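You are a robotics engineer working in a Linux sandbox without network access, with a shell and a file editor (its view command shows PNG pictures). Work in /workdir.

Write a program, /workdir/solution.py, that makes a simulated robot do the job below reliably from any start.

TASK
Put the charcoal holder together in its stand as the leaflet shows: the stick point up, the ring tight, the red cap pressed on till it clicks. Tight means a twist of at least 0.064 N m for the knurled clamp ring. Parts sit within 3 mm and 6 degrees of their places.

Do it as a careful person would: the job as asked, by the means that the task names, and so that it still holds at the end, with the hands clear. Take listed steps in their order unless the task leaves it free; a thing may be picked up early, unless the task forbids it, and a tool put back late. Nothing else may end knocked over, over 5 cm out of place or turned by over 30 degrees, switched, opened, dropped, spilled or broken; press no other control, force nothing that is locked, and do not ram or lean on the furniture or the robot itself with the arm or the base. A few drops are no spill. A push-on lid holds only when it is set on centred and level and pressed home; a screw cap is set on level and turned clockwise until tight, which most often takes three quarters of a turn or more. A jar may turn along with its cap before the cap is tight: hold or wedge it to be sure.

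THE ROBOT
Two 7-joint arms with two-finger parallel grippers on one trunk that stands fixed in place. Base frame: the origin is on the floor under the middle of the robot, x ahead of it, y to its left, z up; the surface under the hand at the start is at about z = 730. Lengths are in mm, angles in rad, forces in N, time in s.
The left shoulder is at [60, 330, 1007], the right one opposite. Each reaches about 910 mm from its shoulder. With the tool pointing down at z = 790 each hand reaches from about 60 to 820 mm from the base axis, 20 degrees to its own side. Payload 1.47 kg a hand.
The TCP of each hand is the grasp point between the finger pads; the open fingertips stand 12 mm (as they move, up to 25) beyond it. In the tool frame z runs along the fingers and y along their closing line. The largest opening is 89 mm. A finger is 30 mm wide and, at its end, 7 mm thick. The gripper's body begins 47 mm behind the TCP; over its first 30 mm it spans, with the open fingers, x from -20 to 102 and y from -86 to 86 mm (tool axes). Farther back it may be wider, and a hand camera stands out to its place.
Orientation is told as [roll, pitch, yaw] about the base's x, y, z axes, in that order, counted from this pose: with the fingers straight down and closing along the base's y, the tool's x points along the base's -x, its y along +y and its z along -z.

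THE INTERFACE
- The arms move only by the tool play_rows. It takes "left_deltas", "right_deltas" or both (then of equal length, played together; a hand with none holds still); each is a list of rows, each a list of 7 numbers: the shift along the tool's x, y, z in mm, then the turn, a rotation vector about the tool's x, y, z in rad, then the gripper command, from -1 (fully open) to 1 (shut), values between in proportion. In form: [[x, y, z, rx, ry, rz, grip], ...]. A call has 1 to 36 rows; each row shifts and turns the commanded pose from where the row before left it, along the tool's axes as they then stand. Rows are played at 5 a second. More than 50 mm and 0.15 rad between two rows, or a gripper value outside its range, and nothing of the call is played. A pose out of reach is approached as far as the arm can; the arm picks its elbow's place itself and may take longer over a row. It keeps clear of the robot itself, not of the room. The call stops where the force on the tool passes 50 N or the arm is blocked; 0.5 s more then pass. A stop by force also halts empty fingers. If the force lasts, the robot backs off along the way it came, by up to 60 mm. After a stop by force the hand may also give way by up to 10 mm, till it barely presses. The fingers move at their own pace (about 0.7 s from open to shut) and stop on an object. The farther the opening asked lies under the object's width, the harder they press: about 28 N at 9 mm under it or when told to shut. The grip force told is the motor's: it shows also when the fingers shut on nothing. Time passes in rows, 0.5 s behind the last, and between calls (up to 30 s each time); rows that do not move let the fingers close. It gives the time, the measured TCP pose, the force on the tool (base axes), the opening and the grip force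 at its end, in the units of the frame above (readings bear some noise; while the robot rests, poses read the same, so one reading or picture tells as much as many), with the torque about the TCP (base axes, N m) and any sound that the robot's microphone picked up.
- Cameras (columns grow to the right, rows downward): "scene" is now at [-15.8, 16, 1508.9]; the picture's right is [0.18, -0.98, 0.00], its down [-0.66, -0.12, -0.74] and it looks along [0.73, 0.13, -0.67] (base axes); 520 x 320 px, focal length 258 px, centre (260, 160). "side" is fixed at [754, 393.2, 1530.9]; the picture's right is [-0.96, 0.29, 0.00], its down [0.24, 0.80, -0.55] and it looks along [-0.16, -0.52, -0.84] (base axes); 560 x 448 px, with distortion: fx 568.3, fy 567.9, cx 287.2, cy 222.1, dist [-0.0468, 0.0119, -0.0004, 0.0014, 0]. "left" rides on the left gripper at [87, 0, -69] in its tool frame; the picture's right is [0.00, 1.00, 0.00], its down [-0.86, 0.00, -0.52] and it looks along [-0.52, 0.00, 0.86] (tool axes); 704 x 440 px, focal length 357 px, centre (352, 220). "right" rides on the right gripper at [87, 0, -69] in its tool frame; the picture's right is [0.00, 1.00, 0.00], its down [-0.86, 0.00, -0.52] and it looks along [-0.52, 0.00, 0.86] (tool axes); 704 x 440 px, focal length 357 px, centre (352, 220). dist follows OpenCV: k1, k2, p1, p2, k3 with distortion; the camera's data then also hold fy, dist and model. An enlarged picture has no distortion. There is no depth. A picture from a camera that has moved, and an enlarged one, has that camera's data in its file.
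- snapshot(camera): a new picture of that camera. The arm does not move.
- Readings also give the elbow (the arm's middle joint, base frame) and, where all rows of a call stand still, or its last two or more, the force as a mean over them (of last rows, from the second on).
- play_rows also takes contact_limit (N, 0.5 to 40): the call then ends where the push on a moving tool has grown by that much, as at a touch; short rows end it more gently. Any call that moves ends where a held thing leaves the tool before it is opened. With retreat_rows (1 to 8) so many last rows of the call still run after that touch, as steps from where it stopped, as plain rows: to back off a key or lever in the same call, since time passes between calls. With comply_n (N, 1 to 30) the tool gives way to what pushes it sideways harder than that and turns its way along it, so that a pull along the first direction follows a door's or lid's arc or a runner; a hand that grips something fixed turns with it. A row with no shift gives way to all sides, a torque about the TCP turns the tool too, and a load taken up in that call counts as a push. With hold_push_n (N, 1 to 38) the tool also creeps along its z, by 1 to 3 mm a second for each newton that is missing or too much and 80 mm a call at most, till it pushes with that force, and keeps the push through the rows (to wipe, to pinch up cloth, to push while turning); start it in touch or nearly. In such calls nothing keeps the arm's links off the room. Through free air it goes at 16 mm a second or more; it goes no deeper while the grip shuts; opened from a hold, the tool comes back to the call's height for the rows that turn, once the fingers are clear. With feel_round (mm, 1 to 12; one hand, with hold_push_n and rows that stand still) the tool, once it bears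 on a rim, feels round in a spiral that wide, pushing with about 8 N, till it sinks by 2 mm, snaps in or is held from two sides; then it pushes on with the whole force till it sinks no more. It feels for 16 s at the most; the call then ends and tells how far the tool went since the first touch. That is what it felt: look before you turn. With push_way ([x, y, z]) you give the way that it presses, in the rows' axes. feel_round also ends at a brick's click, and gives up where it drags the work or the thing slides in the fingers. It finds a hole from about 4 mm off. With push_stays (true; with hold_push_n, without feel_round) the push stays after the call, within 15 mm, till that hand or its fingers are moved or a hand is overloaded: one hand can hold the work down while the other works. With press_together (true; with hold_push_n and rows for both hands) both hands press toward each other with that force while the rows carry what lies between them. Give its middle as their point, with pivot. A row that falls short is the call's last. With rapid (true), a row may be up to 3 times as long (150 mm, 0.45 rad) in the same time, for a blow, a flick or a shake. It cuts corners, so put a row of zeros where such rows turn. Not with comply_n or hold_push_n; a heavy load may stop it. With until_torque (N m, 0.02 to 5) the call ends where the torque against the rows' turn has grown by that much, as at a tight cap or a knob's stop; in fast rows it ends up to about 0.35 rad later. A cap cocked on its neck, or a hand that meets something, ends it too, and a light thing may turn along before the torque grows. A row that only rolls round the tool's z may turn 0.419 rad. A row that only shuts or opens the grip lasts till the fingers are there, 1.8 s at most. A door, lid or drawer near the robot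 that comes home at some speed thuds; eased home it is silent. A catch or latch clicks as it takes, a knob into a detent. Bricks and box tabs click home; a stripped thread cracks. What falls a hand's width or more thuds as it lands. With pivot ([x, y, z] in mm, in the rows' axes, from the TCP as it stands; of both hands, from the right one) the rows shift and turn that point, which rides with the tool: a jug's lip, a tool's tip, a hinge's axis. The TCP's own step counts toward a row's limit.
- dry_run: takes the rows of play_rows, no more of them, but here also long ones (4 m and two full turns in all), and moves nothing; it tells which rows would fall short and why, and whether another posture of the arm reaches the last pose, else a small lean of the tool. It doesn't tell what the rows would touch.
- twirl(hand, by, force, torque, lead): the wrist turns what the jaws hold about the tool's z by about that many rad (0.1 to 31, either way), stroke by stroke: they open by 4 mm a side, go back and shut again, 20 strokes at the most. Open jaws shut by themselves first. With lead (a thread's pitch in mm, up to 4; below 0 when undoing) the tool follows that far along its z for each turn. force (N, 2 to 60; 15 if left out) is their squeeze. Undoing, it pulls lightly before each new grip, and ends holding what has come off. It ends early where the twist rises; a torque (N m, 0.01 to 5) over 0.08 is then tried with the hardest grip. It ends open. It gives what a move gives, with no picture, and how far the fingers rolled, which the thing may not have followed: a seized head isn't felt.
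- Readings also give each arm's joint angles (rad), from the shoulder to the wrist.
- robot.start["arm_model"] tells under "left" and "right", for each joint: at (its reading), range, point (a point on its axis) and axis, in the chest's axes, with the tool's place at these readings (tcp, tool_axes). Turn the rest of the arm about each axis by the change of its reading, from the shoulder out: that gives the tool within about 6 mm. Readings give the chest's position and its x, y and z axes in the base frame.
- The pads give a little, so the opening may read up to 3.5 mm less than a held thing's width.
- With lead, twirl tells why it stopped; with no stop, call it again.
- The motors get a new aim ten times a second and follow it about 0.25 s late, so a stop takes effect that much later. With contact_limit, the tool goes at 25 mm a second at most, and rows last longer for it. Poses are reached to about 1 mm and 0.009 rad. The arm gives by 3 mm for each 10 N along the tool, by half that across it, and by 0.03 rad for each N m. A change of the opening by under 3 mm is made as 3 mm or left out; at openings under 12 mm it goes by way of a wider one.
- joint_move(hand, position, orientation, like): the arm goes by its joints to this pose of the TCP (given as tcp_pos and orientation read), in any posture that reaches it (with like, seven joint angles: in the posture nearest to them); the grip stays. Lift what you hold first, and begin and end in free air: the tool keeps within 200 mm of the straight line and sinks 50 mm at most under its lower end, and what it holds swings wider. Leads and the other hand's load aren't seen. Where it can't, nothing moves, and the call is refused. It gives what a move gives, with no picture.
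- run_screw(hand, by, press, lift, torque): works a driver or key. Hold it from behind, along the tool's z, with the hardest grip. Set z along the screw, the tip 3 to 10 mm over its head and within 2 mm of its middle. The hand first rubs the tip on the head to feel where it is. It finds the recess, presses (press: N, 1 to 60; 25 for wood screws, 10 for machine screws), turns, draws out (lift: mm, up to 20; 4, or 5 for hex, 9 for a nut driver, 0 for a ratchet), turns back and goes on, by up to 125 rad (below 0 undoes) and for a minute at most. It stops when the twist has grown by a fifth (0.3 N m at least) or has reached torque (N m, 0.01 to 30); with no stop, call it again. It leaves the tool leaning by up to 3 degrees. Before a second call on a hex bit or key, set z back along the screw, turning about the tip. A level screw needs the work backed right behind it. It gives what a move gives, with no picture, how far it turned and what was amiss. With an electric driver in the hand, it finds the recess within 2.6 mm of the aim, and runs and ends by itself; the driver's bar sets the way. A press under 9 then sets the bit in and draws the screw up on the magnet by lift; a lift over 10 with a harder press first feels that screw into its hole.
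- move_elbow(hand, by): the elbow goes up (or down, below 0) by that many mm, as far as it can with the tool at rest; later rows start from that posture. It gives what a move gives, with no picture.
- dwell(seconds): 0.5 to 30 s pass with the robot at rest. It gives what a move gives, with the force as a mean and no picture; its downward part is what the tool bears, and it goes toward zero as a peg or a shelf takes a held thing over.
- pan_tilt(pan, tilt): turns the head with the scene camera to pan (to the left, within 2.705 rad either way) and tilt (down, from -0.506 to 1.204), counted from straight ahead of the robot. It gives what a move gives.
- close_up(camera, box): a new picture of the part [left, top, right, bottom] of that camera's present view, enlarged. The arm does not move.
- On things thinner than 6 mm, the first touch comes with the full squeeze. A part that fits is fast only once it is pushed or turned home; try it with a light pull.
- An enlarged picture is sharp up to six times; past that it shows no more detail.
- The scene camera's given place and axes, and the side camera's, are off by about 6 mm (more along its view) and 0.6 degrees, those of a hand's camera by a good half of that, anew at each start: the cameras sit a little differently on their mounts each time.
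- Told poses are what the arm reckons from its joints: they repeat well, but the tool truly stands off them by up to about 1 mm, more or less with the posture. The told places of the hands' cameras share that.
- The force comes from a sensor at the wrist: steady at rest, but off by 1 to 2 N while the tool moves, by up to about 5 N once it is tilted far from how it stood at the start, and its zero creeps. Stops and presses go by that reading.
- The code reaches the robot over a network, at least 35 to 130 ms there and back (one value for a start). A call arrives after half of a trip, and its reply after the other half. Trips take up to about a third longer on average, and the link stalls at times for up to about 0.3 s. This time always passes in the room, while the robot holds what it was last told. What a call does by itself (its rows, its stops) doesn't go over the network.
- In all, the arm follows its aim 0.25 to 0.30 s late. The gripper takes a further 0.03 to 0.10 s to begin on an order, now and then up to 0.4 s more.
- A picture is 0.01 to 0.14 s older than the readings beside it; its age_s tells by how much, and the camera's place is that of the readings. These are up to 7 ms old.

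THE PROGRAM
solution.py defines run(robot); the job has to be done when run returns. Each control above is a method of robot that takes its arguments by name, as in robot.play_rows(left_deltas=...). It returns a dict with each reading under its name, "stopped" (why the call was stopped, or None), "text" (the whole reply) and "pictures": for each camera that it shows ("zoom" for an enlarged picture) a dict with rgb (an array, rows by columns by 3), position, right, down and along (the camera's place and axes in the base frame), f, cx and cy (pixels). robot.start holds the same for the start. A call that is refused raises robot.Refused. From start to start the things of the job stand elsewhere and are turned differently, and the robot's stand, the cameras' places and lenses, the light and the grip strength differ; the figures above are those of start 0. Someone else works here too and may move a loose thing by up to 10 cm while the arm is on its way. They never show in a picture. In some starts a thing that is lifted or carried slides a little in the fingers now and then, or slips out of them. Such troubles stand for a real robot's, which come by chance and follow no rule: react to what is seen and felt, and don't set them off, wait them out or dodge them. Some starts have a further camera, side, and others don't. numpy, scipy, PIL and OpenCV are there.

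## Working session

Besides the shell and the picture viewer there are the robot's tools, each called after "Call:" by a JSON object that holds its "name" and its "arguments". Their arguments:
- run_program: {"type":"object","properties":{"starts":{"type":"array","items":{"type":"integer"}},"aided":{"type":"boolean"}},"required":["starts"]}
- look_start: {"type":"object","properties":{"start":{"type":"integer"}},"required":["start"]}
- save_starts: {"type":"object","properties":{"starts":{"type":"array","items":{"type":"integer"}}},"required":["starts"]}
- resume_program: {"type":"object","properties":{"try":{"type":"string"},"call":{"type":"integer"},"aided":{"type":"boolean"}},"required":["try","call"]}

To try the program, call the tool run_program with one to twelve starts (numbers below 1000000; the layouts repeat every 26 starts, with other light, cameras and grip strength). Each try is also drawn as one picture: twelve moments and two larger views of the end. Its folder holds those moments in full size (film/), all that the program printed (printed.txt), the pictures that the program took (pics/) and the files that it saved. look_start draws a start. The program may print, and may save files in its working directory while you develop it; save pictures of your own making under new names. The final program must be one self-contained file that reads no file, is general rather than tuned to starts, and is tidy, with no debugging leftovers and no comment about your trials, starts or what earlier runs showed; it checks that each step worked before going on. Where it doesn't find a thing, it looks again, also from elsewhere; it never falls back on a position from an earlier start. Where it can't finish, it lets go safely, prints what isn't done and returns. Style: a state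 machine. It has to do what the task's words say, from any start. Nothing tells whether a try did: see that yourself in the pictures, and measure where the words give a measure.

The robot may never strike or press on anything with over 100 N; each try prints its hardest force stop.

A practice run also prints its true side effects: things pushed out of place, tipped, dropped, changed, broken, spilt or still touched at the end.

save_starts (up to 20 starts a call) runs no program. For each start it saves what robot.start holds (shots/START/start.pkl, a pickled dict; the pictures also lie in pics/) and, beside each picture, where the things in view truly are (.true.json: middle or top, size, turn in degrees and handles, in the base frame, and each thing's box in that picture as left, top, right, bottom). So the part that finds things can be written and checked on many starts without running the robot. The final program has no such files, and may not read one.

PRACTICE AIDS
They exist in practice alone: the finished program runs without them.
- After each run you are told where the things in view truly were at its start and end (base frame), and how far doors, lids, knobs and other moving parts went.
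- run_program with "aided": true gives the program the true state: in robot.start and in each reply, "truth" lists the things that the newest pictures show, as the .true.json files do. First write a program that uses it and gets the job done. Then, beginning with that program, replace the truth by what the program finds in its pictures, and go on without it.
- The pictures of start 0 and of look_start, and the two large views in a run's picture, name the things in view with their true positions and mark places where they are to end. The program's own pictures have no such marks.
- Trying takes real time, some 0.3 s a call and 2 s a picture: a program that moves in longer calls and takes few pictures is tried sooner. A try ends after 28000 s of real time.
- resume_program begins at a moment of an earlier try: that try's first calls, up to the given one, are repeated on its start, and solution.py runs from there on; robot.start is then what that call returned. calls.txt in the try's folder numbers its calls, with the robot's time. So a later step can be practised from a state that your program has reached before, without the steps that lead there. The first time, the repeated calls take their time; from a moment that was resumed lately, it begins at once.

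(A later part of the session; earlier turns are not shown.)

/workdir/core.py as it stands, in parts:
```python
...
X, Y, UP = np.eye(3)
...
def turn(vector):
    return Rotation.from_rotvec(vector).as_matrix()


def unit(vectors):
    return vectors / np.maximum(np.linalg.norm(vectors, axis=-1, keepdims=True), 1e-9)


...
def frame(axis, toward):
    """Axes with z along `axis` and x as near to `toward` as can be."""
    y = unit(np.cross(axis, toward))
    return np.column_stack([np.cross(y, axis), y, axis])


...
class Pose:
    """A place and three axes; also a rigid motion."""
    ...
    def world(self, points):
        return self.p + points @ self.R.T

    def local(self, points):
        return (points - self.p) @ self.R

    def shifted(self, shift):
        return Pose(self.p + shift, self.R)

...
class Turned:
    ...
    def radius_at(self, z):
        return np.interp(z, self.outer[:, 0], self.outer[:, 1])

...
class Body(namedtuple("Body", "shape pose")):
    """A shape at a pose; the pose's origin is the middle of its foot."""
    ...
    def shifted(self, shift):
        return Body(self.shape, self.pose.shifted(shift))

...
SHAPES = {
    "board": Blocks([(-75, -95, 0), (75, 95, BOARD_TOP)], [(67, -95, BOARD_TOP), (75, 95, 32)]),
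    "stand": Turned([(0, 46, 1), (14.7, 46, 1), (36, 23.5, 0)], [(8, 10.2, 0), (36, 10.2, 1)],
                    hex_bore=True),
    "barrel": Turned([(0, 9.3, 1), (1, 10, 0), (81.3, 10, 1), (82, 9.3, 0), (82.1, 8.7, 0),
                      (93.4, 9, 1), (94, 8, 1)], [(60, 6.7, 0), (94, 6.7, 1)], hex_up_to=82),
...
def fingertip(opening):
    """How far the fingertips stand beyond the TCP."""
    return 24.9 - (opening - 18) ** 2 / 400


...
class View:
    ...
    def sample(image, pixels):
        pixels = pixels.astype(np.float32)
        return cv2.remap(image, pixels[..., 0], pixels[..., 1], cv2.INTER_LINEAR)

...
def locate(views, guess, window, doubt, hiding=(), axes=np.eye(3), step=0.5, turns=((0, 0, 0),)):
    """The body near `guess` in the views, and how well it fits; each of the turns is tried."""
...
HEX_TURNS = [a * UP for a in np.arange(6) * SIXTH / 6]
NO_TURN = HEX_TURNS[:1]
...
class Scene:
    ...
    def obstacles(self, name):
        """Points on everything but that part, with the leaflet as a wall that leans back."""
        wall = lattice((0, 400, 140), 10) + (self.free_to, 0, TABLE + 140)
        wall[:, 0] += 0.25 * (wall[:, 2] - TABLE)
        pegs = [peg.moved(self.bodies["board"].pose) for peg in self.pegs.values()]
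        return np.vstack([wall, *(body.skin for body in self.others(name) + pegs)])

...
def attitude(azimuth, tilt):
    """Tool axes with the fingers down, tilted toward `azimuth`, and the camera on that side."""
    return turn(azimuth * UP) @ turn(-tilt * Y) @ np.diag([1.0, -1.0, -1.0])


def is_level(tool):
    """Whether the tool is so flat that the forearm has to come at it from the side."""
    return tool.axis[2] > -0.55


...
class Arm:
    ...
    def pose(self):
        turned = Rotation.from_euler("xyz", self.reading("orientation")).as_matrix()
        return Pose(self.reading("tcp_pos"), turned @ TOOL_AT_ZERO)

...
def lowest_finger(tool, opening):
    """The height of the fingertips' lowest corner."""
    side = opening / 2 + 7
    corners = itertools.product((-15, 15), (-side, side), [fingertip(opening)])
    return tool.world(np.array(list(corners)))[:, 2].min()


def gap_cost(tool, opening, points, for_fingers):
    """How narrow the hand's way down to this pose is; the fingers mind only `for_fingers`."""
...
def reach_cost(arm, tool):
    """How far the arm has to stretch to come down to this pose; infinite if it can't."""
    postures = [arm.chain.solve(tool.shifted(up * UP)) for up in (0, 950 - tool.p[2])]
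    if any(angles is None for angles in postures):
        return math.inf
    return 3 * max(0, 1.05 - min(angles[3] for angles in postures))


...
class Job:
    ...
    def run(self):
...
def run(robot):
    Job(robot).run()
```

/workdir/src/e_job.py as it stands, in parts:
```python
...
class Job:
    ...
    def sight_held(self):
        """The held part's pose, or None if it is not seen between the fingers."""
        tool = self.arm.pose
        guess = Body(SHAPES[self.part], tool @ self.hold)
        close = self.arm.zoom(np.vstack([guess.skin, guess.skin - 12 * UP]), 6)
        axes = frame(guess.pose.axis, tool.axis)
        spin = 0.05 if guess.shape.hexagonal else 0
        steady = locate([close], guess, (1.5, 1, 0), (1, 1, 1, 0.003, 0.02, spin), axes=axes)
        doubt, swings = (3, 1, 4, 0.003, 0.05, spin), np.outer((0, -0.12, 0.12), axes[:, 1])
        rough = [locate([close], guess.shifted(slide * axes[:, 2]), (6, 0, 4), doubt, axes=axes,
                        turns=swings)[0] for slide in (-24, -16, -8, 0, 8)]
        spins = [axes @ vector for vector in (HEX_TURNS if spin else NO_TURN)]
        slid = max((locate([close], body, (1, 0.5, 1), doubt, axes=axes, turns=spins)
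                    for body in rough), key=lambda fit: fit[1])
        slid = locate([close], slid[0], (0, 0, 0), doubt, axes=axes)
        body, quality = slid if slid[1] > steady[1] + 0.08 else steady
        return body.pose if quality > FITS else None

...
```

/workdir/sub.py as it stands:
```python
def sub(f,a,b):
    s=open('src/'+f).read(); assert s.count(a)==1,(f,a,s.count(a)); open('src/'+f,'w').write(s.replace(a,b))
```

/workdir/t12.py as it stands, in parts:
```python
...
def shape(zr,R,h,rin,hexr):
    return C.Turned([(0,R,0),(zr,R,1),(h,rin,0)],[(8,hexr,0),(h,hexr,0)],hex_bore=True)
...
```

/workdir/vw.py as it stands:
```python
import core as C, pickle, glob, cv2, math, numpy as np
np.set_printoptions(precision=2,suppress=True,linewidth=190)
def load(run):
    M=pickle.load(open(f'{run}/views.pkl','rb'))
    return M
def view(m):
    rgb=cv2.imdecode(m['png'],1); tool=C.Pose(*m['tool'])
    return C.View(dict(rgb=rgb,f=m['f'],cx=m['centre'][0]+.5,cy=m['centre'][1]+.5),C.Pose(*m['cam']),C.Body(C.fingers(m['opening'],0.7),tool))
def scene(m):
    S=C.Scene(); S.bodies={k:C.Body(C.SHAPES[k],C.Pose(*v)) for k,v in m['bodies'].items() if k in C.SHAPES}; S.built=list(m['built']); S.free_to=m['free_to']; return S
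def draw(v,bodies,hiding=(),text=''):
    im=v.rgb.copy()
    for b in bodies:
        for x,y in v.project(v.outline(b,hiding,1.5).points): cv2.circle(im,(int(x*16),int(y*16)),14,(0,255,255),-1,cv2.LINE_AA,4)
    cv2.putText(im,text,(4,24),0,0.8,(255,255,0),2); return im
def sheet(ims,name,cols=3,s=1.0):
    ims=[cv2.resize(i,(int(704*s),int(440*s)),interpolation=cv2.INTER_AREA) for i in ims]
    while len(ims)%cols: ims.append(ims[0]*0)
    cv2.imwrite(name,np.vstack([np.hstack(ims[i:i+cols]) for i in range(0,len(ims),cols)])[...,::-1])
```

```bash
cd /workdir && cat > lg.sh <<'E'
#!/bin/sh
# lg.sh run from to
awk -v a=$2 -v b=$3 '/^[0-9]/{n=$1} n>=a&&n<=b' runs/$1/log.txt | sed 's/ T\[[^]]*\]//; s/STOP stopped in row/STOP/' | cut -c1-175 | awk '/FIT/{if(st=="survey"||st=="aim"||st=="check"){last=$0; next}} /^==/{st=$2} {if(last){print last; last=""} print}' | grep -v "dwell"
E
chmod +x lg.sh; grep -n "^==\|^barrel" runs/034_start160/log.txt | head -30; ./lg.sh 034_start160 50 80; echo; grep -B8 -A3 "cannot be brought" runs/034_start167/log.txt | cut -c1-400
```

```text
1:== prepare barrel left 0
10:== survey barrel left 10
25:== approach barrel left 20
37:== grasp barrel left 28
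45:== carry barrel left 40
49:barrel: it has left the fingers
50:== survey barrel left 44
94:== approach barrel left 88
106:== grasp barrel left 106
111:== carry barrel left 114
117:== aim barrel left 130
133:== insert barrel left 133
184:barrel: it does not go in
185:== carry barrel left 185
190:== aim barrel left 197
206:== insert barrel left 200
265:barrel: it does not go in
266:== carry barrel left 265
271:== aim barrel left 277
287:== insert barrel left 280
297:== check barrel left 295
311:== approach collet left 309
324:== grasp collet left 321
328:== carry collet left 326
333:== aim collet left 331
349:== insert collet left 334
358:== check collet left 345
370:== approach stick left 353
383:== grasp stick left 362
387:== carry stick left 366
50 play_rows left_deltas=9 contact_limit=2 -> [638.3, 37.0, 774.1] F[0.1, 0.1, 0.3] w40.5/0.0 q[0.4 0.7 0.  1.6 0.1 0.6 2.5] t90.4
51 play_rows left_deltas=1 -> [639.1, 36.9, 775.1] F[0.7, 0.2, 1.7] w23.2/22.9 q[0.4 0.7 0.  1.6 0.1 0.6 2.5] t91.6
52 play_rows left_deltas=4 -> [638.9, 37.1, 794.7] F[0.1, 0.0, -0.5] w23.2/23.4 q[0.4 0.7 0.  1.6 0.1 0.7 2.5] t93.0
== carry barrel left 114
53 play_rows left_deltas=3 -> [638.7, 37.3, 867.5] F[0.0, 0.1, 0.0] w23.2/23.1 q[0.4 0.6 0.  1.6 0.1 0.8 2.5] t94.4
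54 play_rows left_deltas=6 -> [538.6, 37.6, 1007.3] F[0.2, -0.1, 0.7] w23.2/23.0 q[0.5 0.1 0.  1.8 0.1 1.  2.6] t96.3
55 joint_move hand=left -> [522.0, 190.1, 1071.1] F[2.8, -1.2, 0.4] w23.2/23.4 q[ 0.7  0.   0.1  2.2 -1.4  1.5  2.2] t98.8
56 play_rows left_deltas=20 contact_limit=5 -> [521.9, 190.4, 877.2] F[2.6, -1.3, 1.1] w23.2/22.5 q[ 0.8  0.4 -0.   2.2 -1.4  1.4  2.6] t107.2
== aim barrel left 130
58 close_up camera=left box=[197, 257, 489, 440]
   FIT barrel q=0.51 moved=[ 0.5  0.4 -0.6] mid=[536.4 207.5 833.6] tilt=8.8 err=[4.4 3.5 2.6] true_tilt=2
59 close_up camera=left box=[384, 262, 562, 373]
   FIT stand q=0.96 moved=[-0.9  1.2  0. ] mid=[649.5 202.9 748. ] tilt=0.0 err=[0.5 0.9 0. ] true_tilt=0
== insert barrel left 133
60 play_rows left_deltas=6 -> [639.2, 190.8, 878.0] F[2.6, -1.5, 0.9] w23.2/22.8 q[ 0.7  0.7 -0.1  1.8 -1.5  1.3  2.5] t111.6
61 play_rows left_deltas=2 contact_limit=4 -> [638.4, 189.9, 862.0] F[2.6, -1.3, 1.3] w23.2/23.2 q[ 0.7  0.7 -0.1  1.8 -1.5  1.3  2.5] t112.8
62 play_rows left_deltas=1 -> [638.2, 190.1, 862.0] F[2.6, -1.3, 1.2] w23.2/22.9 q[ 0.7  0.7 -0.1  1.8 -1.5  1.3  2.5] t113.6
63 play_rows left_deltas=1 -> [639.4, 190.8, 861.9] F[2.7, -1.4, 1.1] w23.2/22.9 q[ 0.7  0.7 -0.1  1.8 -1.5  1.3  2.5] t114.4
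64 play_rows left_deltas=1 -> [638.1, 190.2, 861.9] F[2.7, -1.4, 1.2] w23.2/22.4 q[ 0.7  0.7 -0.1  1.8 -1.5  1.3  2.5] t115.2
65 play_rows left_deltas=1 -> [638.2, 190.3, 861.9] F[2.7, -1.4, 1.1] w23.2/22.6 q[ 0.7  0.7 -0.1  1.8 -1.5  1.3  2.5] t116.0
66 play_rows left_deltas=30 contact_limit=3 -> [638.8, 190.4, 858.9] F[2.9, -1.3, 1.9] w23.2/23.0 q[ 0.7  0.7 -0.1  1.8 -1.5  1.3  2.5] t117.8 STOP 6 (left hand): the force on
67 play_rows left_deltas=2 -> [638.8, 190.4, 862.6] F[3.0, -1.3, 1.1] w23.2/22.9 q[ 0.7  0.7 -0.1  1.8 -1.5  1.3  2.5] t118.8
68 play_rows left_deltas=1 contact_limit=4 -> [639.9, 191.2, 862.2] F[2.7, -1.3, 0.9] w23.2/22.8 q[ 0.7  0.7 -0.1  1.8 -1.5  1.3  2.5] t119.6
69 play_rows left_deltas=1 -> [639.8, 190.9, 862.3] F[2.8, -1.3, 1.0] w23.2/23.1 q[ 0.7  0.7 -0.1  1.8 -1.5  1.3  2.5] t120.4
70 play_rows left_deltas=30 contact_limit=3 -> [639.9, 190.9, 859.2] F[2.9, -1.2, 1.8] w23.2/22.7 q[ 0.7  0.7 -0.1  1.8 -1.5  1.3  2.5] t122.1 STOP 5 (left hand): the force on
71 play_rows left_deltas=1 -> [640.0, 191.0, 862.1] F[2.6, -1.1, 0.8] w23.2/22.8 q[ 0.7  0.7 -0.1  1.8 -1.5  1.3  2.5] t122.9
72 play_rows left_deltas=1 contact_limit=4 -> [636.9, 189.2, 861.7] F[2.8, -1.3, 1.0] w23.2/22.4 q[ 0.7  0.7 -0.1  1.8 -1.5  1.3  2.5] t123.8
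73 play_rows left_deltas=1 -> [638.1, 190.1, 861.8] F[2.9, -1.2, 0.8] w23.2/22.9 q[ 0.7  0.7 -0.1  1.8 -1.5  1.3  2.5] t124.6
74 play_rows left_deltas=1 -> [638.0, 190.0, 861.8] F[2.8, -1.2, 0.9] w23.2/23.1 q[ 0.7  0.7 -0.1  1.8 -1.5  1.3  2.5] t125.4
75 play_rows left_deltas=1 -> [637.1, 189.4, 863.0] F[2.5, -1.3, 0.8] w23.2/23.0 q[ 0.7  0.7 -0.1  1.8 -1.5  1.3  2.5] t126.2
76 play_rows left_deltas=1 -> [636.8, 189.5, 861.4] F[2.9, -1.4, 1.0] w23.2/22.8 q[ 0.7  0.7 -0.1  1.8 -1.5  1.3  2.5] t127.0
77 play_rows left_deltas=29 contact_limit=3 -> [637.1, 189.6, 858.7] F[2.6, -1.5, 1.7] w23.2/23.1 q[ 0.7  0.7 -0.1  1.8 -1.5  1.3  2.5] t128.5 STOP 5 (left hand): the force on
78 play_rows left_deltas=2 -> [637.3, 189.6, 861.8] F[2.7, -1.4, 0.9] w23.2/22.9 q[ 0.7  0.7 -0.1  1.8 -1.5  1.3  2.5] t129.5
79 play_rows left_deltas=1 contact_limit=4 -> [638.7, 191.5, 862.0] F[2.7, -1.5, 1.0] w23.2/23.1 q[ 0.7  0.7 -0.1  1.8 -1.5  1.3  2.5] t130.3
80 play_rows left_deltas=1 -> [638.4, 192.7, 862.0] F[2.9, -1.4, 0.8] w23.2/22.9 q[ 0.7  0.7 -0.1  1.8 -1.5  1.3  2.5] t131.1

50 play_rows right_deltas=5 -> [732.8, -268.8, 780.0] F[0.0, 0.4, -0.5] T[-0.06, 0.01, -0.01] w19.9/21.8 q[-0.1  0.9  0.1  1.4  0.2  0.8  0.1] t100.0
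== carry barrel right 114
51 play_rows right_deltas=3 -> [733.0, -268.7, 870.7] F[0.2, 0.0, 0.3] T[-0.02, 0.02, -0.01] w19.9/21.7 q[-0.1  0.7  0.1  1.3  0.2  1.   0.2] t101.5
52 play_rows right_deltas=6 -> [633.2, -269.3, 1010.0] F[0.4, 0.2, 0.0] T[-0.05, 0.06, 0.01] w19.9/22.2 q[-0.1  0.3  0.2  1.6  0.3  1.2  0.2] t103.5
REFUSED joint_move {'position': array([ 565.8,   42.1, 1036.6]), 'like': array([ 1. ,  0.5,  0.1,  1.7, -1.6,  1.6,  2.2])} it found no way there; nothing moved
53 joint_move hand=right -> [599.5, -113.7, 1036.9] F[0.0, 0.4, 0.0] T[0.0, 0.0, 0.01] w19.9/22.4 q[ 0.4  0.1  0.   1.8 -0.   0.9  0. ] t105.1
REFUSED joint_move {'position': array([ 565.8,   42.1, 1036.6]), 'like': array([ 1. ,  0.5,  0.1,  1.7, -1.6,  1.6,  2.2])} it found no way there; nothing moved
54 dwell seconds=0.5
barrel: it cannot be brought to the holder so
== set_down barrel right 123
55 joint_move hand=right -> [501.8, -10.3, 939.6] F[0.1, 0.4, -0.2] T[-0.04, 0.02, -0.01] w19.9/21.5 q[ 0.7  0.1 -0.   2.  -0.3  0.8  2.4] t110.0
56 play_rows right_deltas=8 -> [502.0, -10.0, 790.2] F[0.1, -0.1, -0.1] T[0.03, 0.04, 0.0] w19.9/22.1 q[ 0.8  0.4 -0.1  2.1 -0.4  0.4  2.6] t112.2
```

```bash
cd /workdir && awk '/^58 /{f=1} /^59 /{f=0} f' runs/034_start160/log.txt | cut -c1-150;  grep -A14 "^== aim barrel" runs/034_start160/log.txt | grep -B1 "close_up" | cut -c1-150; cat > t50.py <<'E'
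from vw import *
M=load('runs/034_start160'); ims=[]
for i,m in enumerate(M):
    if m['state']=='aim' and m['part']=='barrel' and M[i+1]['state']=='aim':
        v=view(m); tool=C.Pose(*m['tool']); t=m['truth']['barrel']; print(t)
        for h in (m['hold'],M[i+1]['hold']):
            ims.append(draw(v,[C.Body(C.SHAPES['barrel'],tool@C.Pose(*h))]))
sheet(ims[:6],'o.jpg',2,1)
E
python t50.py
```

```text
58 close_up camera=left box=[197, 257, 489, 440]
   FIT barrel q=0.44 moved=[-0.2 -0.7 -0.7] mid=[532.8 202.5 832.2] tilt=0.3 err=[ 0.8 -1.5  1.2] true_tilt=2
   FIT barrel q=0.27 moved=[ 3.4  4.1 -0.3] mid=[536.5 207.7 808.6] tilt=0.8 err=[  4.5   3.7 -22.4] true_tilt=2
   FIT barrel q=0.37 moved=[ 8.7 11.1  0.4] mid=[537.2 209.  816.8] tilt=8.3 err=[  5.2   5.  -14.2] true_tilt=2
   FIT barrel q=0.45 moved=[1.8 1.6 5.2] mid=[534.1 204.3 830.1] tilt=0.7 err=[ 2.1  0.3 -0.9] true_tilt=2
   FIT barrel q=0.46 moved=[ 1.1  0.9 -2.4] mid=[533.8 203.8 830.5] tilt=0.3 err=[ 1.8 -0.2 -0.5] true_tilt=2
   FIT barrel q=0.42 moved=[ 6.4  8.5 -3.8] mid=[534.9 206.2 836.6] tilt=8.4 err=[2.9 2.2 5.6] true_tilt=2
   FIT barrel q=0.28 moved=[ 0.3 -1.  -0.3] mid=[536.8 207.2 808.4] tilt=1.2 err=[  4.8   3.2 -22.6] true_tilt=2
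   FIT barrel q=0.37 moved=[-0.6 -0.4  0.4] mid=[536.8 208.7 817.2] tilt=8.0 err=[  4.8   4.7 -13.8] true_tilt=2
   FIT barrel q=0.47 moved=[0.  0.  0.4] mid=[534.1 204.2 830.5] tilt=0.9 err=[ 2.1  0.2 -0.5] true_tilt=2
   FIT barrel q=0.47 moved=[0.1 0.2 0.1] mid=[533.8 203.8 830.6] tilt=0.5 err=[ 1.8 -0.2 -0.4] true_tilt=2
   FIT barrel q=0.50 moved=[ 1.1  1.1 -2.3] mid=[536.  207.2 834.3] tilt=8.7 err=[4.  3.2 3.3] true_tilt=2
   FIT barrel q=0.51 moved=[ 0.5  0.4 -0.6] mid=[536.4 207.5 833.6] tilt=8.8 err=[4.4 3.5 2.6] true_tilt=2
== aim barrel left 130
58 close_up camera=left box=[197, 257, 489, 440]
--
   FIT barrel q=0.51 moved=[ 0.5  0.4 -0.6] mid=[536.4 207.5 833.6] tilt=8.8 err=[4.4 3.5 2.6] true_tilt=2
59 close_up camera=left box=[384, 262, 562, 373]
--
== aim barrel left 197
114 close_up camera=left box=[198, 258, 490, 440]
--
   FIT barrel q=0.53 moved=[-0.4 -0.4 -0.1] mid=[535.6 206.4 833. ] tilt=6.3 err=[3.6 3.4 1. ] true_tilt=2
115 close_up camera=left box=[384, 265, 563, 377]
--
== aim barrel left 277
178 close_up camera=left box=[198, 257, 490, 440]
--
   FIT barrel q=0.76 moved=[-0.3 -0.2 -0.1] mid=[531.9 201.9 832.6] tilt=1.0 err=[-0.1  0.9 -0.4] true_tilt=1
179 close_up camera=left box=[384, 266, 561, 377]
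{'name': 'walnut holder barrel', 'centre': [532.0, 204.0, 831.0], 'size': [20.0, 23.0, 94.0], 'yaw': -128.0, 'tilt': 2, 'foot_top_z': [784.0, 879.0]}
{'name': 'walnut holder barrel', 'centre': [532.0, 204.0, 831.0], 'size': [20.0, 23.0, 94.0], 'yaw': -128.0, 'tilt': 2, 'foot_top_z': [784.0, 878.0]}
{'name': 'walnut holder barrel', 'centre': [532.0, 203.0, 832.0], 'size': [20.0, 23.0, 94.0], 'yaw': -126.0, 'tilt': 2, 'foot_top_z': [785.0, 880.0]}
{'name': 'walnut holder barrel', 'centre': [532.0, 203.0, 832.0], 'size': [20.0, 23.0, 94.0], 'yaw': -126.0, 'tilt': 2, 'foot_top_z': [785.0, 879.0]}
{'name': 'walnut holder barrel', 'centre': [532.0, 201.0, 833.0], 'size': [20.0, 23.0, 94.0], 'yaw': -125.0, 'tilt': 1, 'foot_top_z': [786.0, 881.0]}
```

View /workdir/o.jpg

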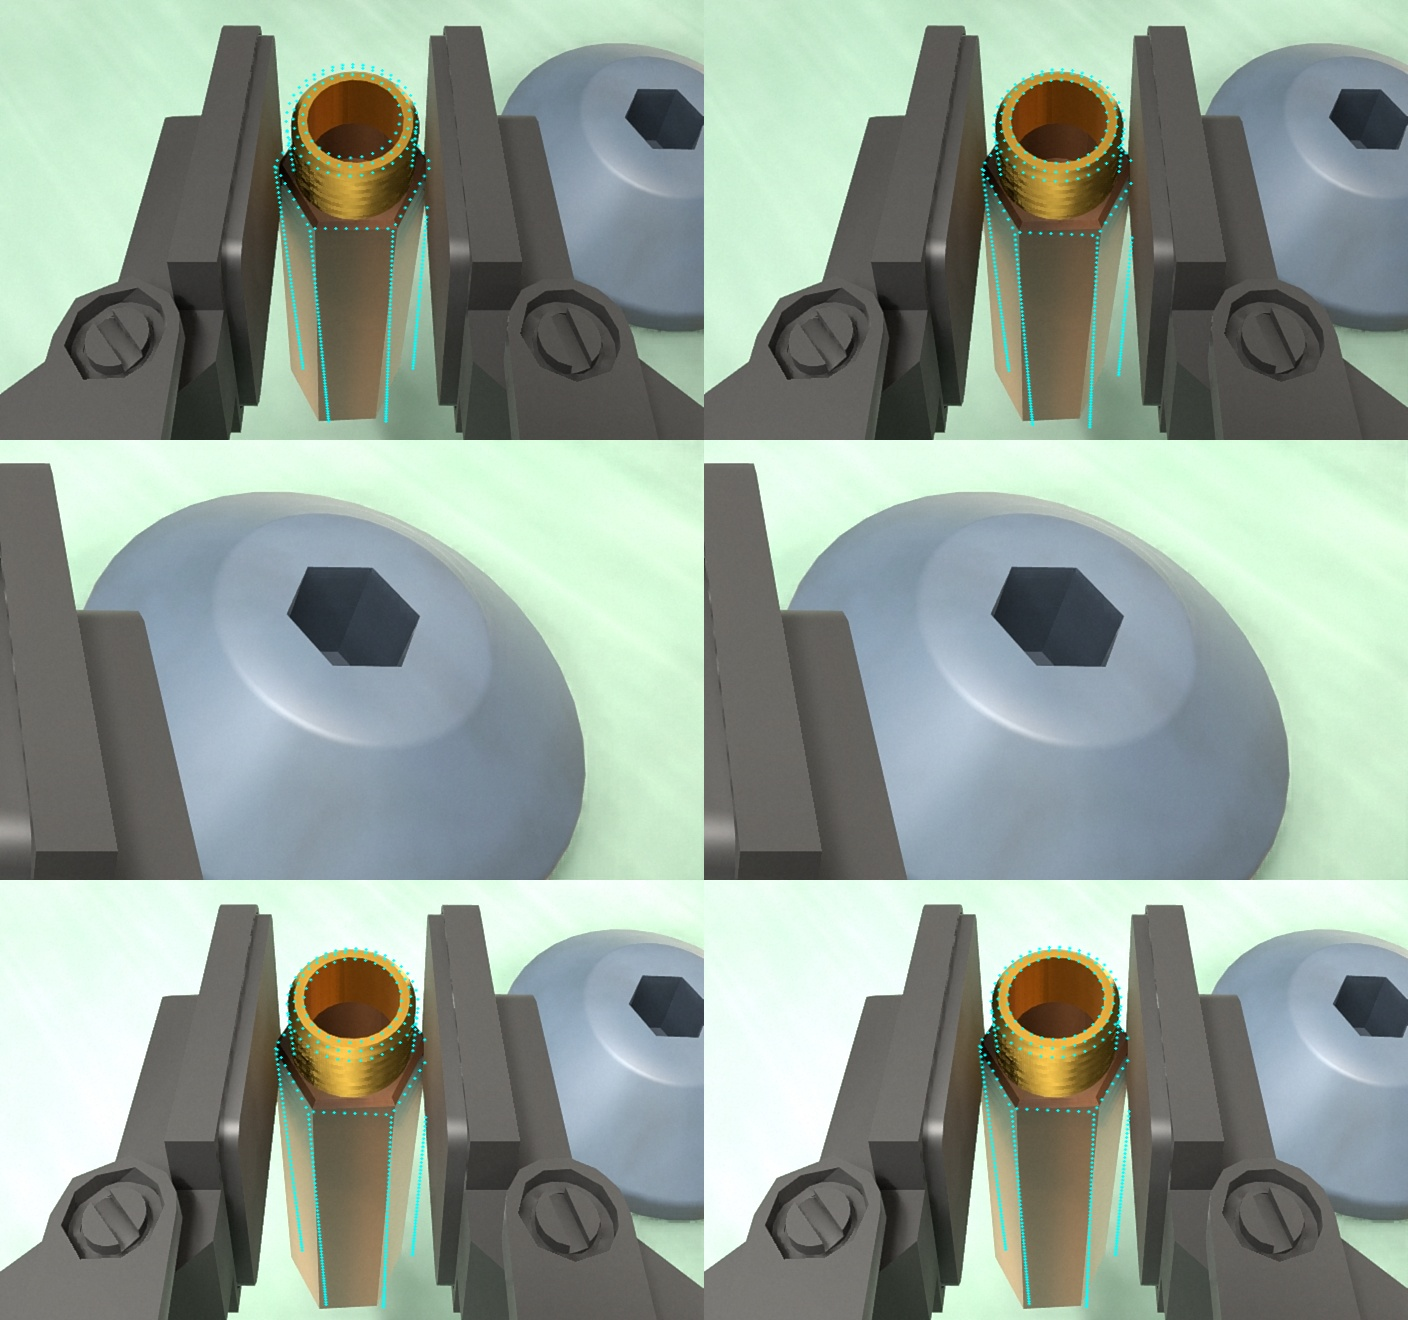

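```bash
cd /workdir && cat > t51.py <<'E'
from vw import *
import sys,re
from multiprocessing import Pool
from core import *
def sight(close,guess,tool,skew,skews):
        axes = frame(guess.pose.axis, tool.axis)
        spin = 0.05 if guess.shape.hexagonal else 0
        steady = locate([close], guess, (1.5, 1, 0), (1, 1, 1, 0.003, 0.02, spin), axes=axes)
        doubt, swings = (3, 1, 4, skew, 0.05, spin), np.outer((0, -0.12, 0.12), axes[:, 1])
        rough = [locate([close], guess.shifted(slide * axes[:, 2]), (6, 0, 4), doubt, axes=axes,
                        turns=swings)[0] for slide in (-24, -16, -8, 0, 8)]
        spins = [axes @ vector for vector in (HEX_TURNS if spin else NO_TURN)]
        slid = max((locate([close], body, (1, 0.5, 1), doubt, axes=axes, turns=spins)
                    for body in rough), key=lambda fit: fit[1])
        slid = locate([close], slid[0], (0, 0, 0), doubt, axes=axes)
        body, quality = slid if slid[1] > steady[1] + 0.08 else steady
        return body,quality,body is slid[0]
def one(run):
    out=[]
    try: M=load(run)
    except Exception: return out
    cnt={}
    for i,m in enumerate(M[:-1]):
        if m['state']=='aim' and M[i+1]['state']=='aim' and M[i+1]['n']==m['n']+1:
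            name=m['part']; cnt[name]=cnt.get(name,0)+1
            if cnt[name]>3: continue
            v=view(m); tool=Pose(*m['tool']); t=m['truth'][name]; g=Body(SHAPES[name],tool@Pose(*m['hold']))
            r=[]
            for skew in (0.003,0.03):
                b,q,s=sight(v,g,tool,skew,0)
                r+=[q,s,np.linalg.norm((b.middle-t['centre'])[:2]),math.degrees(b.tilt)-t['tilt']]; foot=b.pose.p if skew<0.01 else np.linalg.norm((b.pose.p-foot)[:2])
            out.append((run[5:],m['n'],name,is_level(tool),np.array(r+[foot])))
    return out
if __name__=='__main__':
    R=sum(Pool(2).map(one,sorted(glob.glob('runs/03*')),1),[])
    print(len(R))
    for r in R:
        if r[4][-1]>0.3 or (r[2]=='barrel' and r[3]): print(*r)
E
time OMP_NUM_THREADS=1 OPENBLAS_NUM_THREADS=1 python t51.py
```

```text
145
030_start27 58 barrel True [0.8  0.   0.69 0.14 0.8  0.   0.69 0.14 0.  ]
030_start29 58 barrel True [ 0.77  1.    1.01 -0.11  0.77  1.    0.99 -0.07  0.07]
030_start29 125 barrel True [0.78 1.   0.23 0.18 0.78 1.   0.24 0.07 0.1 ]
032_start130 125 stick False [ 0.83  1.    1.04 -0.57  0.83  1.    1.54 -0.45  0.34]
032_start136 93 collet False [ 0.75  0.    0.61 -0.65  0.84  1.    0.44 -0.07  0.39]
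033_start156 78 barrel True [0.73 1.   1.11 0.02 0.73 1.   1.07 0.03 0.05]
033_start156 169 barrel True [0.63 1.   1.03 0.01 0.63 1.   1.02 0.   0.02]
033_start156 275 barrel True [0.74 0.   0.75 0.67 0.74 0.   0.75 0.67 0.  ]
033_start160 59 barrel True [ 0.77  0.    0.76 -0.46  0.77  0.    0.76 -0.46  0.  ]
033_start160 119 barrel True [ 0.74  0.    0.98 -0.9   0.74  0.    0.98 -0.9   0.  ]
033_start163 135 collet True [ 0.58  0.    1.25 -1.89  0.77  1.    1.69 -0.02  1.44]
033_start164 138 barrel True [ 0.73  0.    0.72 -0.53  0.73  0.    0.72 -0.53  0.  ]
033_start164 205 barrel True [0.76 1.   0.96 0.52 0.76 1.   0.97 0.53 0.02]
033_start164 272 barrel True [0.75 1.   0.84 0.6  0.75 1.   0.84 0.61 0.  ]
033_start165 120 barrel True [0.78 0.   0.31 0.15 0.78 0.   0.31 0.15 0.  ]
033_start165 173 barrel True [ 0.76  0.    0.88 -0.41  0.76  0.    0.88 -0.41  0.  ]
033_start165 230 barrel True [0.78 0.   0.71 0.41 0.78 0.   0.71 0.41 0.  ]
034_start160 58 barrel True [ 0.44  0.    1.64 -1.7   0.76  1.    0.66 -0.01  3.39]
034_start160 114 barrel True [ 0.47  0.    0.98 -1.63  0.77  1.    0.58 -0.38  2.17]
034_start160 178 barrel True [0.76 1.   0.94 0.02 0.77 1.   0.93 0.06 0.04]
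034_start164 86 barrel True [0.74 0.   0.96 0.48 0.74 0.   0.96 0.48 0.  ]
034_start165 57 barrel True [0.72 0.   0.42 0.59 0.72 0.   0.42 0.59 0.  ]
034_start167 87 barrel True [0.73 0.   0.63 0.14 0.73 0.   0.63 0.14 0.  ]
real	1m7.477s
user	2m6.049s
sys	0m3.553s
```

```bash
cd /workdir && python - <<'E'
from sub import sub
sub('e_job.py','''(3, 1, 4, 0.003, 0.05, spin)''','''(3, 1, 4, 0.03, 0.05, spin)''')
E
./build.sh; cat t39.py; cat x_rain.py; cat runs/033_start162/printed.txt; cat > t52.py <<'E'
from t42 import *
M=load('runs/033_start162'); ims=[]
for i,m in enumerate(M):
    if m['state']=='survey' and m['part']=='cap' and m['f']<400: ims.append(view(m).rgb); last=i
sheet(ims[:4],'o.jpg',2,1)
E
python t52.py
```

```text
from t20 import *
A=[(9,'barrel')]+[(s,'collet') for s in (4,6,9,15,17,19,23,25,27,28,31,38)]+[(s,'stick') for s in (11,19,21,24,31,36,38)]+[(s,'ring') for s in (2,31,38,39)]+[(s,'cap') for s in (11,16,20,28,31,38,39)]
def sketch(S,name,text,extra=()):
    im=np.full((330,400,3),255,np.uint8); B=S.bodies['board'].middle
    px=lambda P:np.column_stack([250-(P[:,1]-B[1])*1.0,170-(P[:,0]-B[0])*1.0]).astype(int)
    P=S.obstacles(name); P=P[(P[:,2]<850)]; P=P[np.argsort(P[:,2])]
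    for (x,y),z in zip(px(P),P[:,2]): g=int(max(0,220-(z-730)*2.2)); cv2.circle(im,(x,y),2,(g,g,g),-1)
    for x,y in px(S.bodies[name].skin): cv2.circle(im,(x,y),1,(0,0,255),-1)
    for Q,c in extra:
        for x,y in px(Q): cv2.circle(im,(x,y),1,c,-1)
    cv2.putText(im,f"{text} x{B[0]:.0f}",(4,322),0,0.55,(200,0,0),1); cv2.rectangle(im,(0,0),(399,329),(0,0,0)); return im
def grid(ims,name,cols=6,s=0.8):
    while len(ims)%cols: ims.append(ims[0]*0)
    cv2.imwrite(name,cv2.resize(np.vstack([np.hstack(ims[i:i+cols]) for i in range(0,len(ims),cols)]),None,fx=s,fy=s,interpolation=cv2.INTER_AREA))
if __name__=='__main__':
    grid([sketch(sample(s,n)[0],n,f"{n} {s}") for s,n in A],'o.jpg',7,0.7)

def setup(job,rec):
    import random
    rnd=random.Random(int(abs(rec.start['right_tcp_pos'][1]*1000+rec.start['left_tcp_pos'][0]*10))+SEED)
    dropped=set(); carry=job.carry; approach=job.approach; survey=job.survey; out=[]
    def dropping():
        name,arm=job.part,job.arm
        dropped.add(name)
        if job.holds():
            arm.shift(rnd.uniform(45,105)*UP); arm.open(arm.opening+10); arm.open(0)
            print('INJECTED drop',name,file=rec.log)
        return carry()
    def skip(found):
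        name,S=job.part,job.scene; t=rec.truth[name]
        if found:
            b=S.bodies[name]; g=plan_grasp(S,name,job.hands(),[])
            print('RESULT',name,'err',round(np.linalg.norm(b.middle-t['centre']),1),'tilt',round(math.degrees(b.tilt)),t['tilt'],'at',S.bodies['board'].pose.local(b.middle),'looks',job.failed_looks,'PLAN' if g else 'NOPLAN')
            out.append(dict(name=name,bodies={k:(b.pose.p,b.pose.R) for k,b in S.bodies.items()},pegs={k:(b.pose.p,b.pose.R) for k,b in S.pegs.items()},built=list(S.built),free_to=S.free_to,plan=bool(g),truth=dict(t)))
            pickle.dump(out,open('rain.pkl','wb'))
        else: print('RESULT',name,'NOT FOUND',t)
        S.bodies[name]=S.seated(name); S.built.append(name); job.finished.append(name); job.hold=None; job.failed_looks=0
        return State.CLEAR if name=='cap' else State.APPROACH
    def approaching():
        return skip(True) if job.part in dropped else approach()
    def surveying():
        job.hold=None
        return skip(False) if job.part in dropped and job.failed_looks>=4 else survey()
    job.carry=dropping; job.approach=approaching; job.survey=surveying
SEED=0
barrel: it has left the fingers
collet: it has left the fingers
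collet: it cannot be brought to the holder so
stick: it has left the fingers
ring: it has left the fingers
cap: it has left the fingers
cap: no hand can get at it as it seems to lie
cap: not in sight
cap: no hand can get at it as it seems to lie
cap: not in sight
cap: not in sight
cap: no hand can get at it as it seems to lie
Not done: cap on and clicked (the cap or its place cannot be found or reached).
real 868 calls 433 sim 761.5
```

View /workdir/o.jpg

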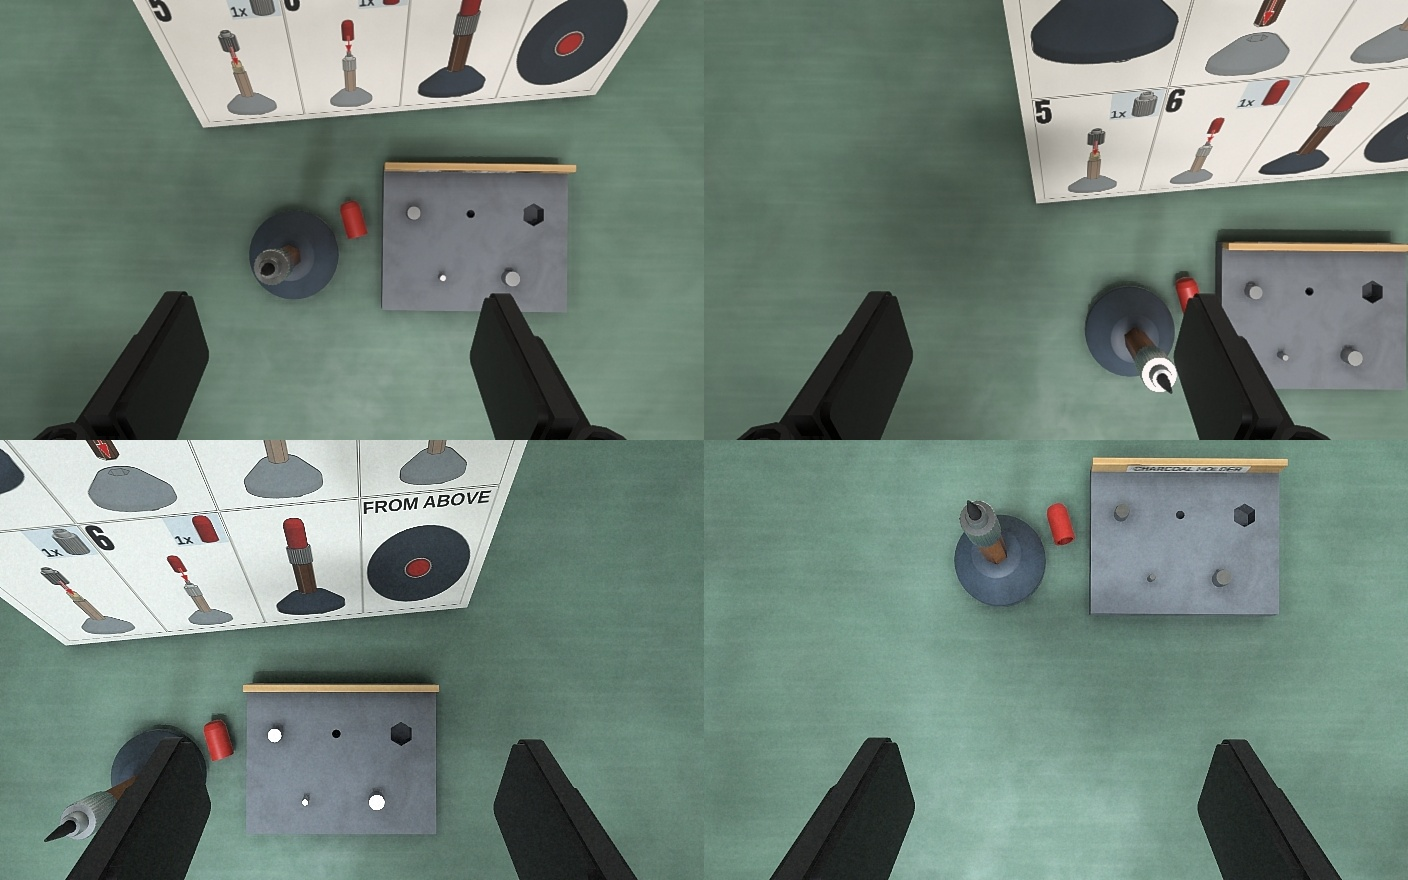

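```bash
cd /workdir && cat t20.py; cat > t53.py <<'E'
from t39 import *
import itertools
from core import *
from multiprocessing import Pool
def grips(scene,name,twists,lengthwise):
    body = scene.bodies[name]
    shape, axis = body.shape, body.pose.axis
    floor=max(body.bottom, scene.floor(body.middle))
    heights = np.arange(shape.height)
    thick = body.pose.world(np.outer(heights[shape.radius_at(heights) > 0.9 * shape.radius], UP))
    if lengthwise:
        w=shape.height; tip=fingertip(w)
        for side,way,lean in itertools.product((-8,0,8),(1,-1),(-0.6,-0.3,0,0.3,0.6)):
            y=way*axis; z=unit(-UP-(-UP@y)*y); R=np.column_stack([np.cross(y,z),y,z])@turn(lean*Y)
            tool=Pose(body.middle-tip*R[:,2]+side*R[:,0],R)
            tool=tool.shifted(max(floor+1-lowest_finger(tool,w+8),-shape.radius)*UP)
            x,_,z=tool.local(body.middle)
            if abs(x)<12 and z<tip-2: yield tool,w
        return
    tip=fingertip(2 * shape.radius)
    for along, way, lean, roll,twist in itertools.product(
            np.arange(-8, shape.height + 8, 5), (1, -1), (-0.4, -0.2, 0, 0.2, 0.4),
            (0, -0.15, 0.15, -0.3, 0.3),twists):
        across = frame(way * axis, turn(roll * axis) @ -UP)
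        axes, down = turn(twist*UP)@across @ attitude(0, math.pi / 2 + lean), across[:, 0]
        tool = Pose(body.pose.world(along * UP) - tip * axes[:, 2], axes)
        room = (floor + 1 - lowest_finger(tool, 2 * shape.radius + 8)) / down[2]
        tool = tool.shifted(min(room, shape.radius) * down)
        x, _, z = tool.local(thick).T
        gripped = np.count_nonzero((abs(x) < 15) & (z < tip - 1.5))
        if gripped > 5:
            L=tool.local(body.skin); yield tool,2*abs(L[abs(L[:,0])<16,1]).max()
def solved(S,name,arms,G):
    body, points = S.bodies[name], S.obstacles(name)
    beside = points[:, 2] > max(body.bottom, S.floor(body.middle)) + 2
    for tool,w in G:
        if gap_cost(tool,w+4,points,beside)<math.inf and min(reach_cost(a,tool) for a in arms)<math.inf: return 1
    return 0
def one(a):
    s,n=a; S,arms=sample(s,n)[:2]
    r=[solved(S,n,arms,grips(S,n,(0,),False)), SHAPES[n].height<50 and solved(S,n,arms,grips(S,n,(),True))]+[solved(S,n,arms,grips(S,n,(t,-t),False)) for t in (0.4,0.8)]
    print(n,s,[int(x) for x in r],flush=True); return r
if __name__=='__main__':
    R=np.array(Pool(2).map(one,A,1),int); print(R.sum(0),(R[:,:2].max(1)).sum(),R.max(1).sum(),len(R))
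E
time OMP_NUM_THREADS=1 OPENBLAS_NUM_THREADS=1 python t53.py
```

```text
from vw import *
import sys,time,t11
from multiprocessing import Pool
def state(i,name):
    S,arms=t11.setup(i)
    for n in C.PARTS:
        S.note_peg(n)
        if n==name: break
        S.bodies[n]=S.seated(n); S.built.append(n)
    return S,arms
def hit(S,name,b,P,tree):
    z=b.bottom; sk=b.skin
    return tree.query(sk,distance_upper_bound=1.6)[0].min()<1.6 or any(o.solid(sk).any() for o in S.others(name)) or b.solid(P).any()
def sample(seed,name):
    from scipy.spatial import cKDTree
    rnd=np.random.default_rng(seed); i=seed%13; S,arms=state(i,name); sh=C.SHAPES[name]; home=S.bodies[name].middle; B=S.bodies['board']
    while True:
        if rnd.random()<0.5: p=home+rnd.normal(0,35,3)
        else: p=B.pose.world(np.array([rnd.normal(-10,60),rnd.normal(140,35),0]))
        fl=S.floor(p); ax=C.turn(rnd.uniform(0,7)*C.UP)@C.turn(sh.lying_tilt*C.Y)
        b=C.Body(sh,C.Pose(p-ax@sh.middle,ax)); b=b.shifted((fl+0.05-b.bottom)*C.UP)
        P=S.obstacles(name); P=P[P[:,2]>fl+2]; tree=cKDTree(P)
        if hit(S,name,b,P,tree): continue
        d=C.unit(np.cross(ax[:,2],C.UP))*rnd.choice((-1,1))
        for k in range(int(rnd.uniform(0,60))):
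            c=b.shifted(d)
            if hit(S,name,c,P,tree) or S.floor(c.middle)!=fl: break
            b=c
        S.bodies[name]=b; return S,arms
def one(a):
    seed,name=a; S,arms=sample(seed,name); t=time.time(); g=C.plan_grasp(S,name,arms,[]); b=S.bodies[name]
    loc=S.bodies['board'].pose.local(b.middle).round(0); hd=round(math.degrees(C.heading(b.pose.axis)))
    if g is None: r='NONE'
    else:
        tool=b.pose@g.on_part; hold=C.pinched(tool,b); c,pl=C.best_placing(S,name,g.arm,hold)
        r=('direct' if c<6 else 'relay')+f" {g.arm.side[0]} play{g.opening-2*b.shape.radius:.0f} along{g.on_part.world(22*C.UP)[2]:.0f} lean{math.asin(g.on_part.axis[2]):.1f} toolz{tool.axis[2]:.2f} c{c:.1f}"
    return name,seed,loc,hd,r,round(time.time()-t)
if __name__=='__main__':
    from collections import Counter
    A=[(s,n) for n in sys.argv[3:] for s in range(int(sys.argv[1]),int(sys.argv[2]))]; cnt=Counter()
    with Pool(2) as p:
        for r in p.imap(one,A):
            cnt[r[0],r[4].split()[0]]+=1
            if len(A)<=30 or r[4]=='NONE': print(*r,flush=True)
    print(sorted(cnt.items()))
collet 4 [0, 0, 1, 1]
collet 6 [0, 0, 0, 0]
collet 9 [0, 0, 1, 0]
collet 15 [1, 0, 1, 1]
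barrel 9 [0, 0, 0, 1]
collet 19 [0, 1, 1, 1]
collet 23 [0, 0, 1, 1]
collet 17 [0, 0, 0, 0]
collet 25 [0, 1, 1, 1]
collet 27 [0, 1, 1, 1]
collet 31 [0, 1, 1, 1]
collet 28 [0, 1, 0, 0]
collet 38 [0, 0, 0, 0]
stick 19 [0, 0, 0, 0]
stick 11 [0, 0, 0, 1]
stick 24 [0, 0, 0, 1]
stick 21 [0, 0, 0, 1]
stick 31 [0, 0, 1, 1]
stick 38 [0, 0, 0, 1]
ring 2 [0, 0, 1, 1]
stick 36 [0, 0, 0, 0]
ring 31 [0, 0, 1, 1]
ring 38 [0, 0, 0, 1]
cap 11 [0, 0, 1, 1]
ring 39 [0, 0, 0, 1]
cap 16 [0, 1, 1, 1]
cap 20 [0, 1, 0, 1]
cap 31 [0, 0, 1, 1]
cap 28 [0, 0, 0, 0]
cap 38 [0, 0, 0, 1]
cap 39 [0, 0, 0, 0]
[ 1  7 14 22] 8 24 31
real	0m30.332s
user	0m56.609s
sys	0m0.459s
```

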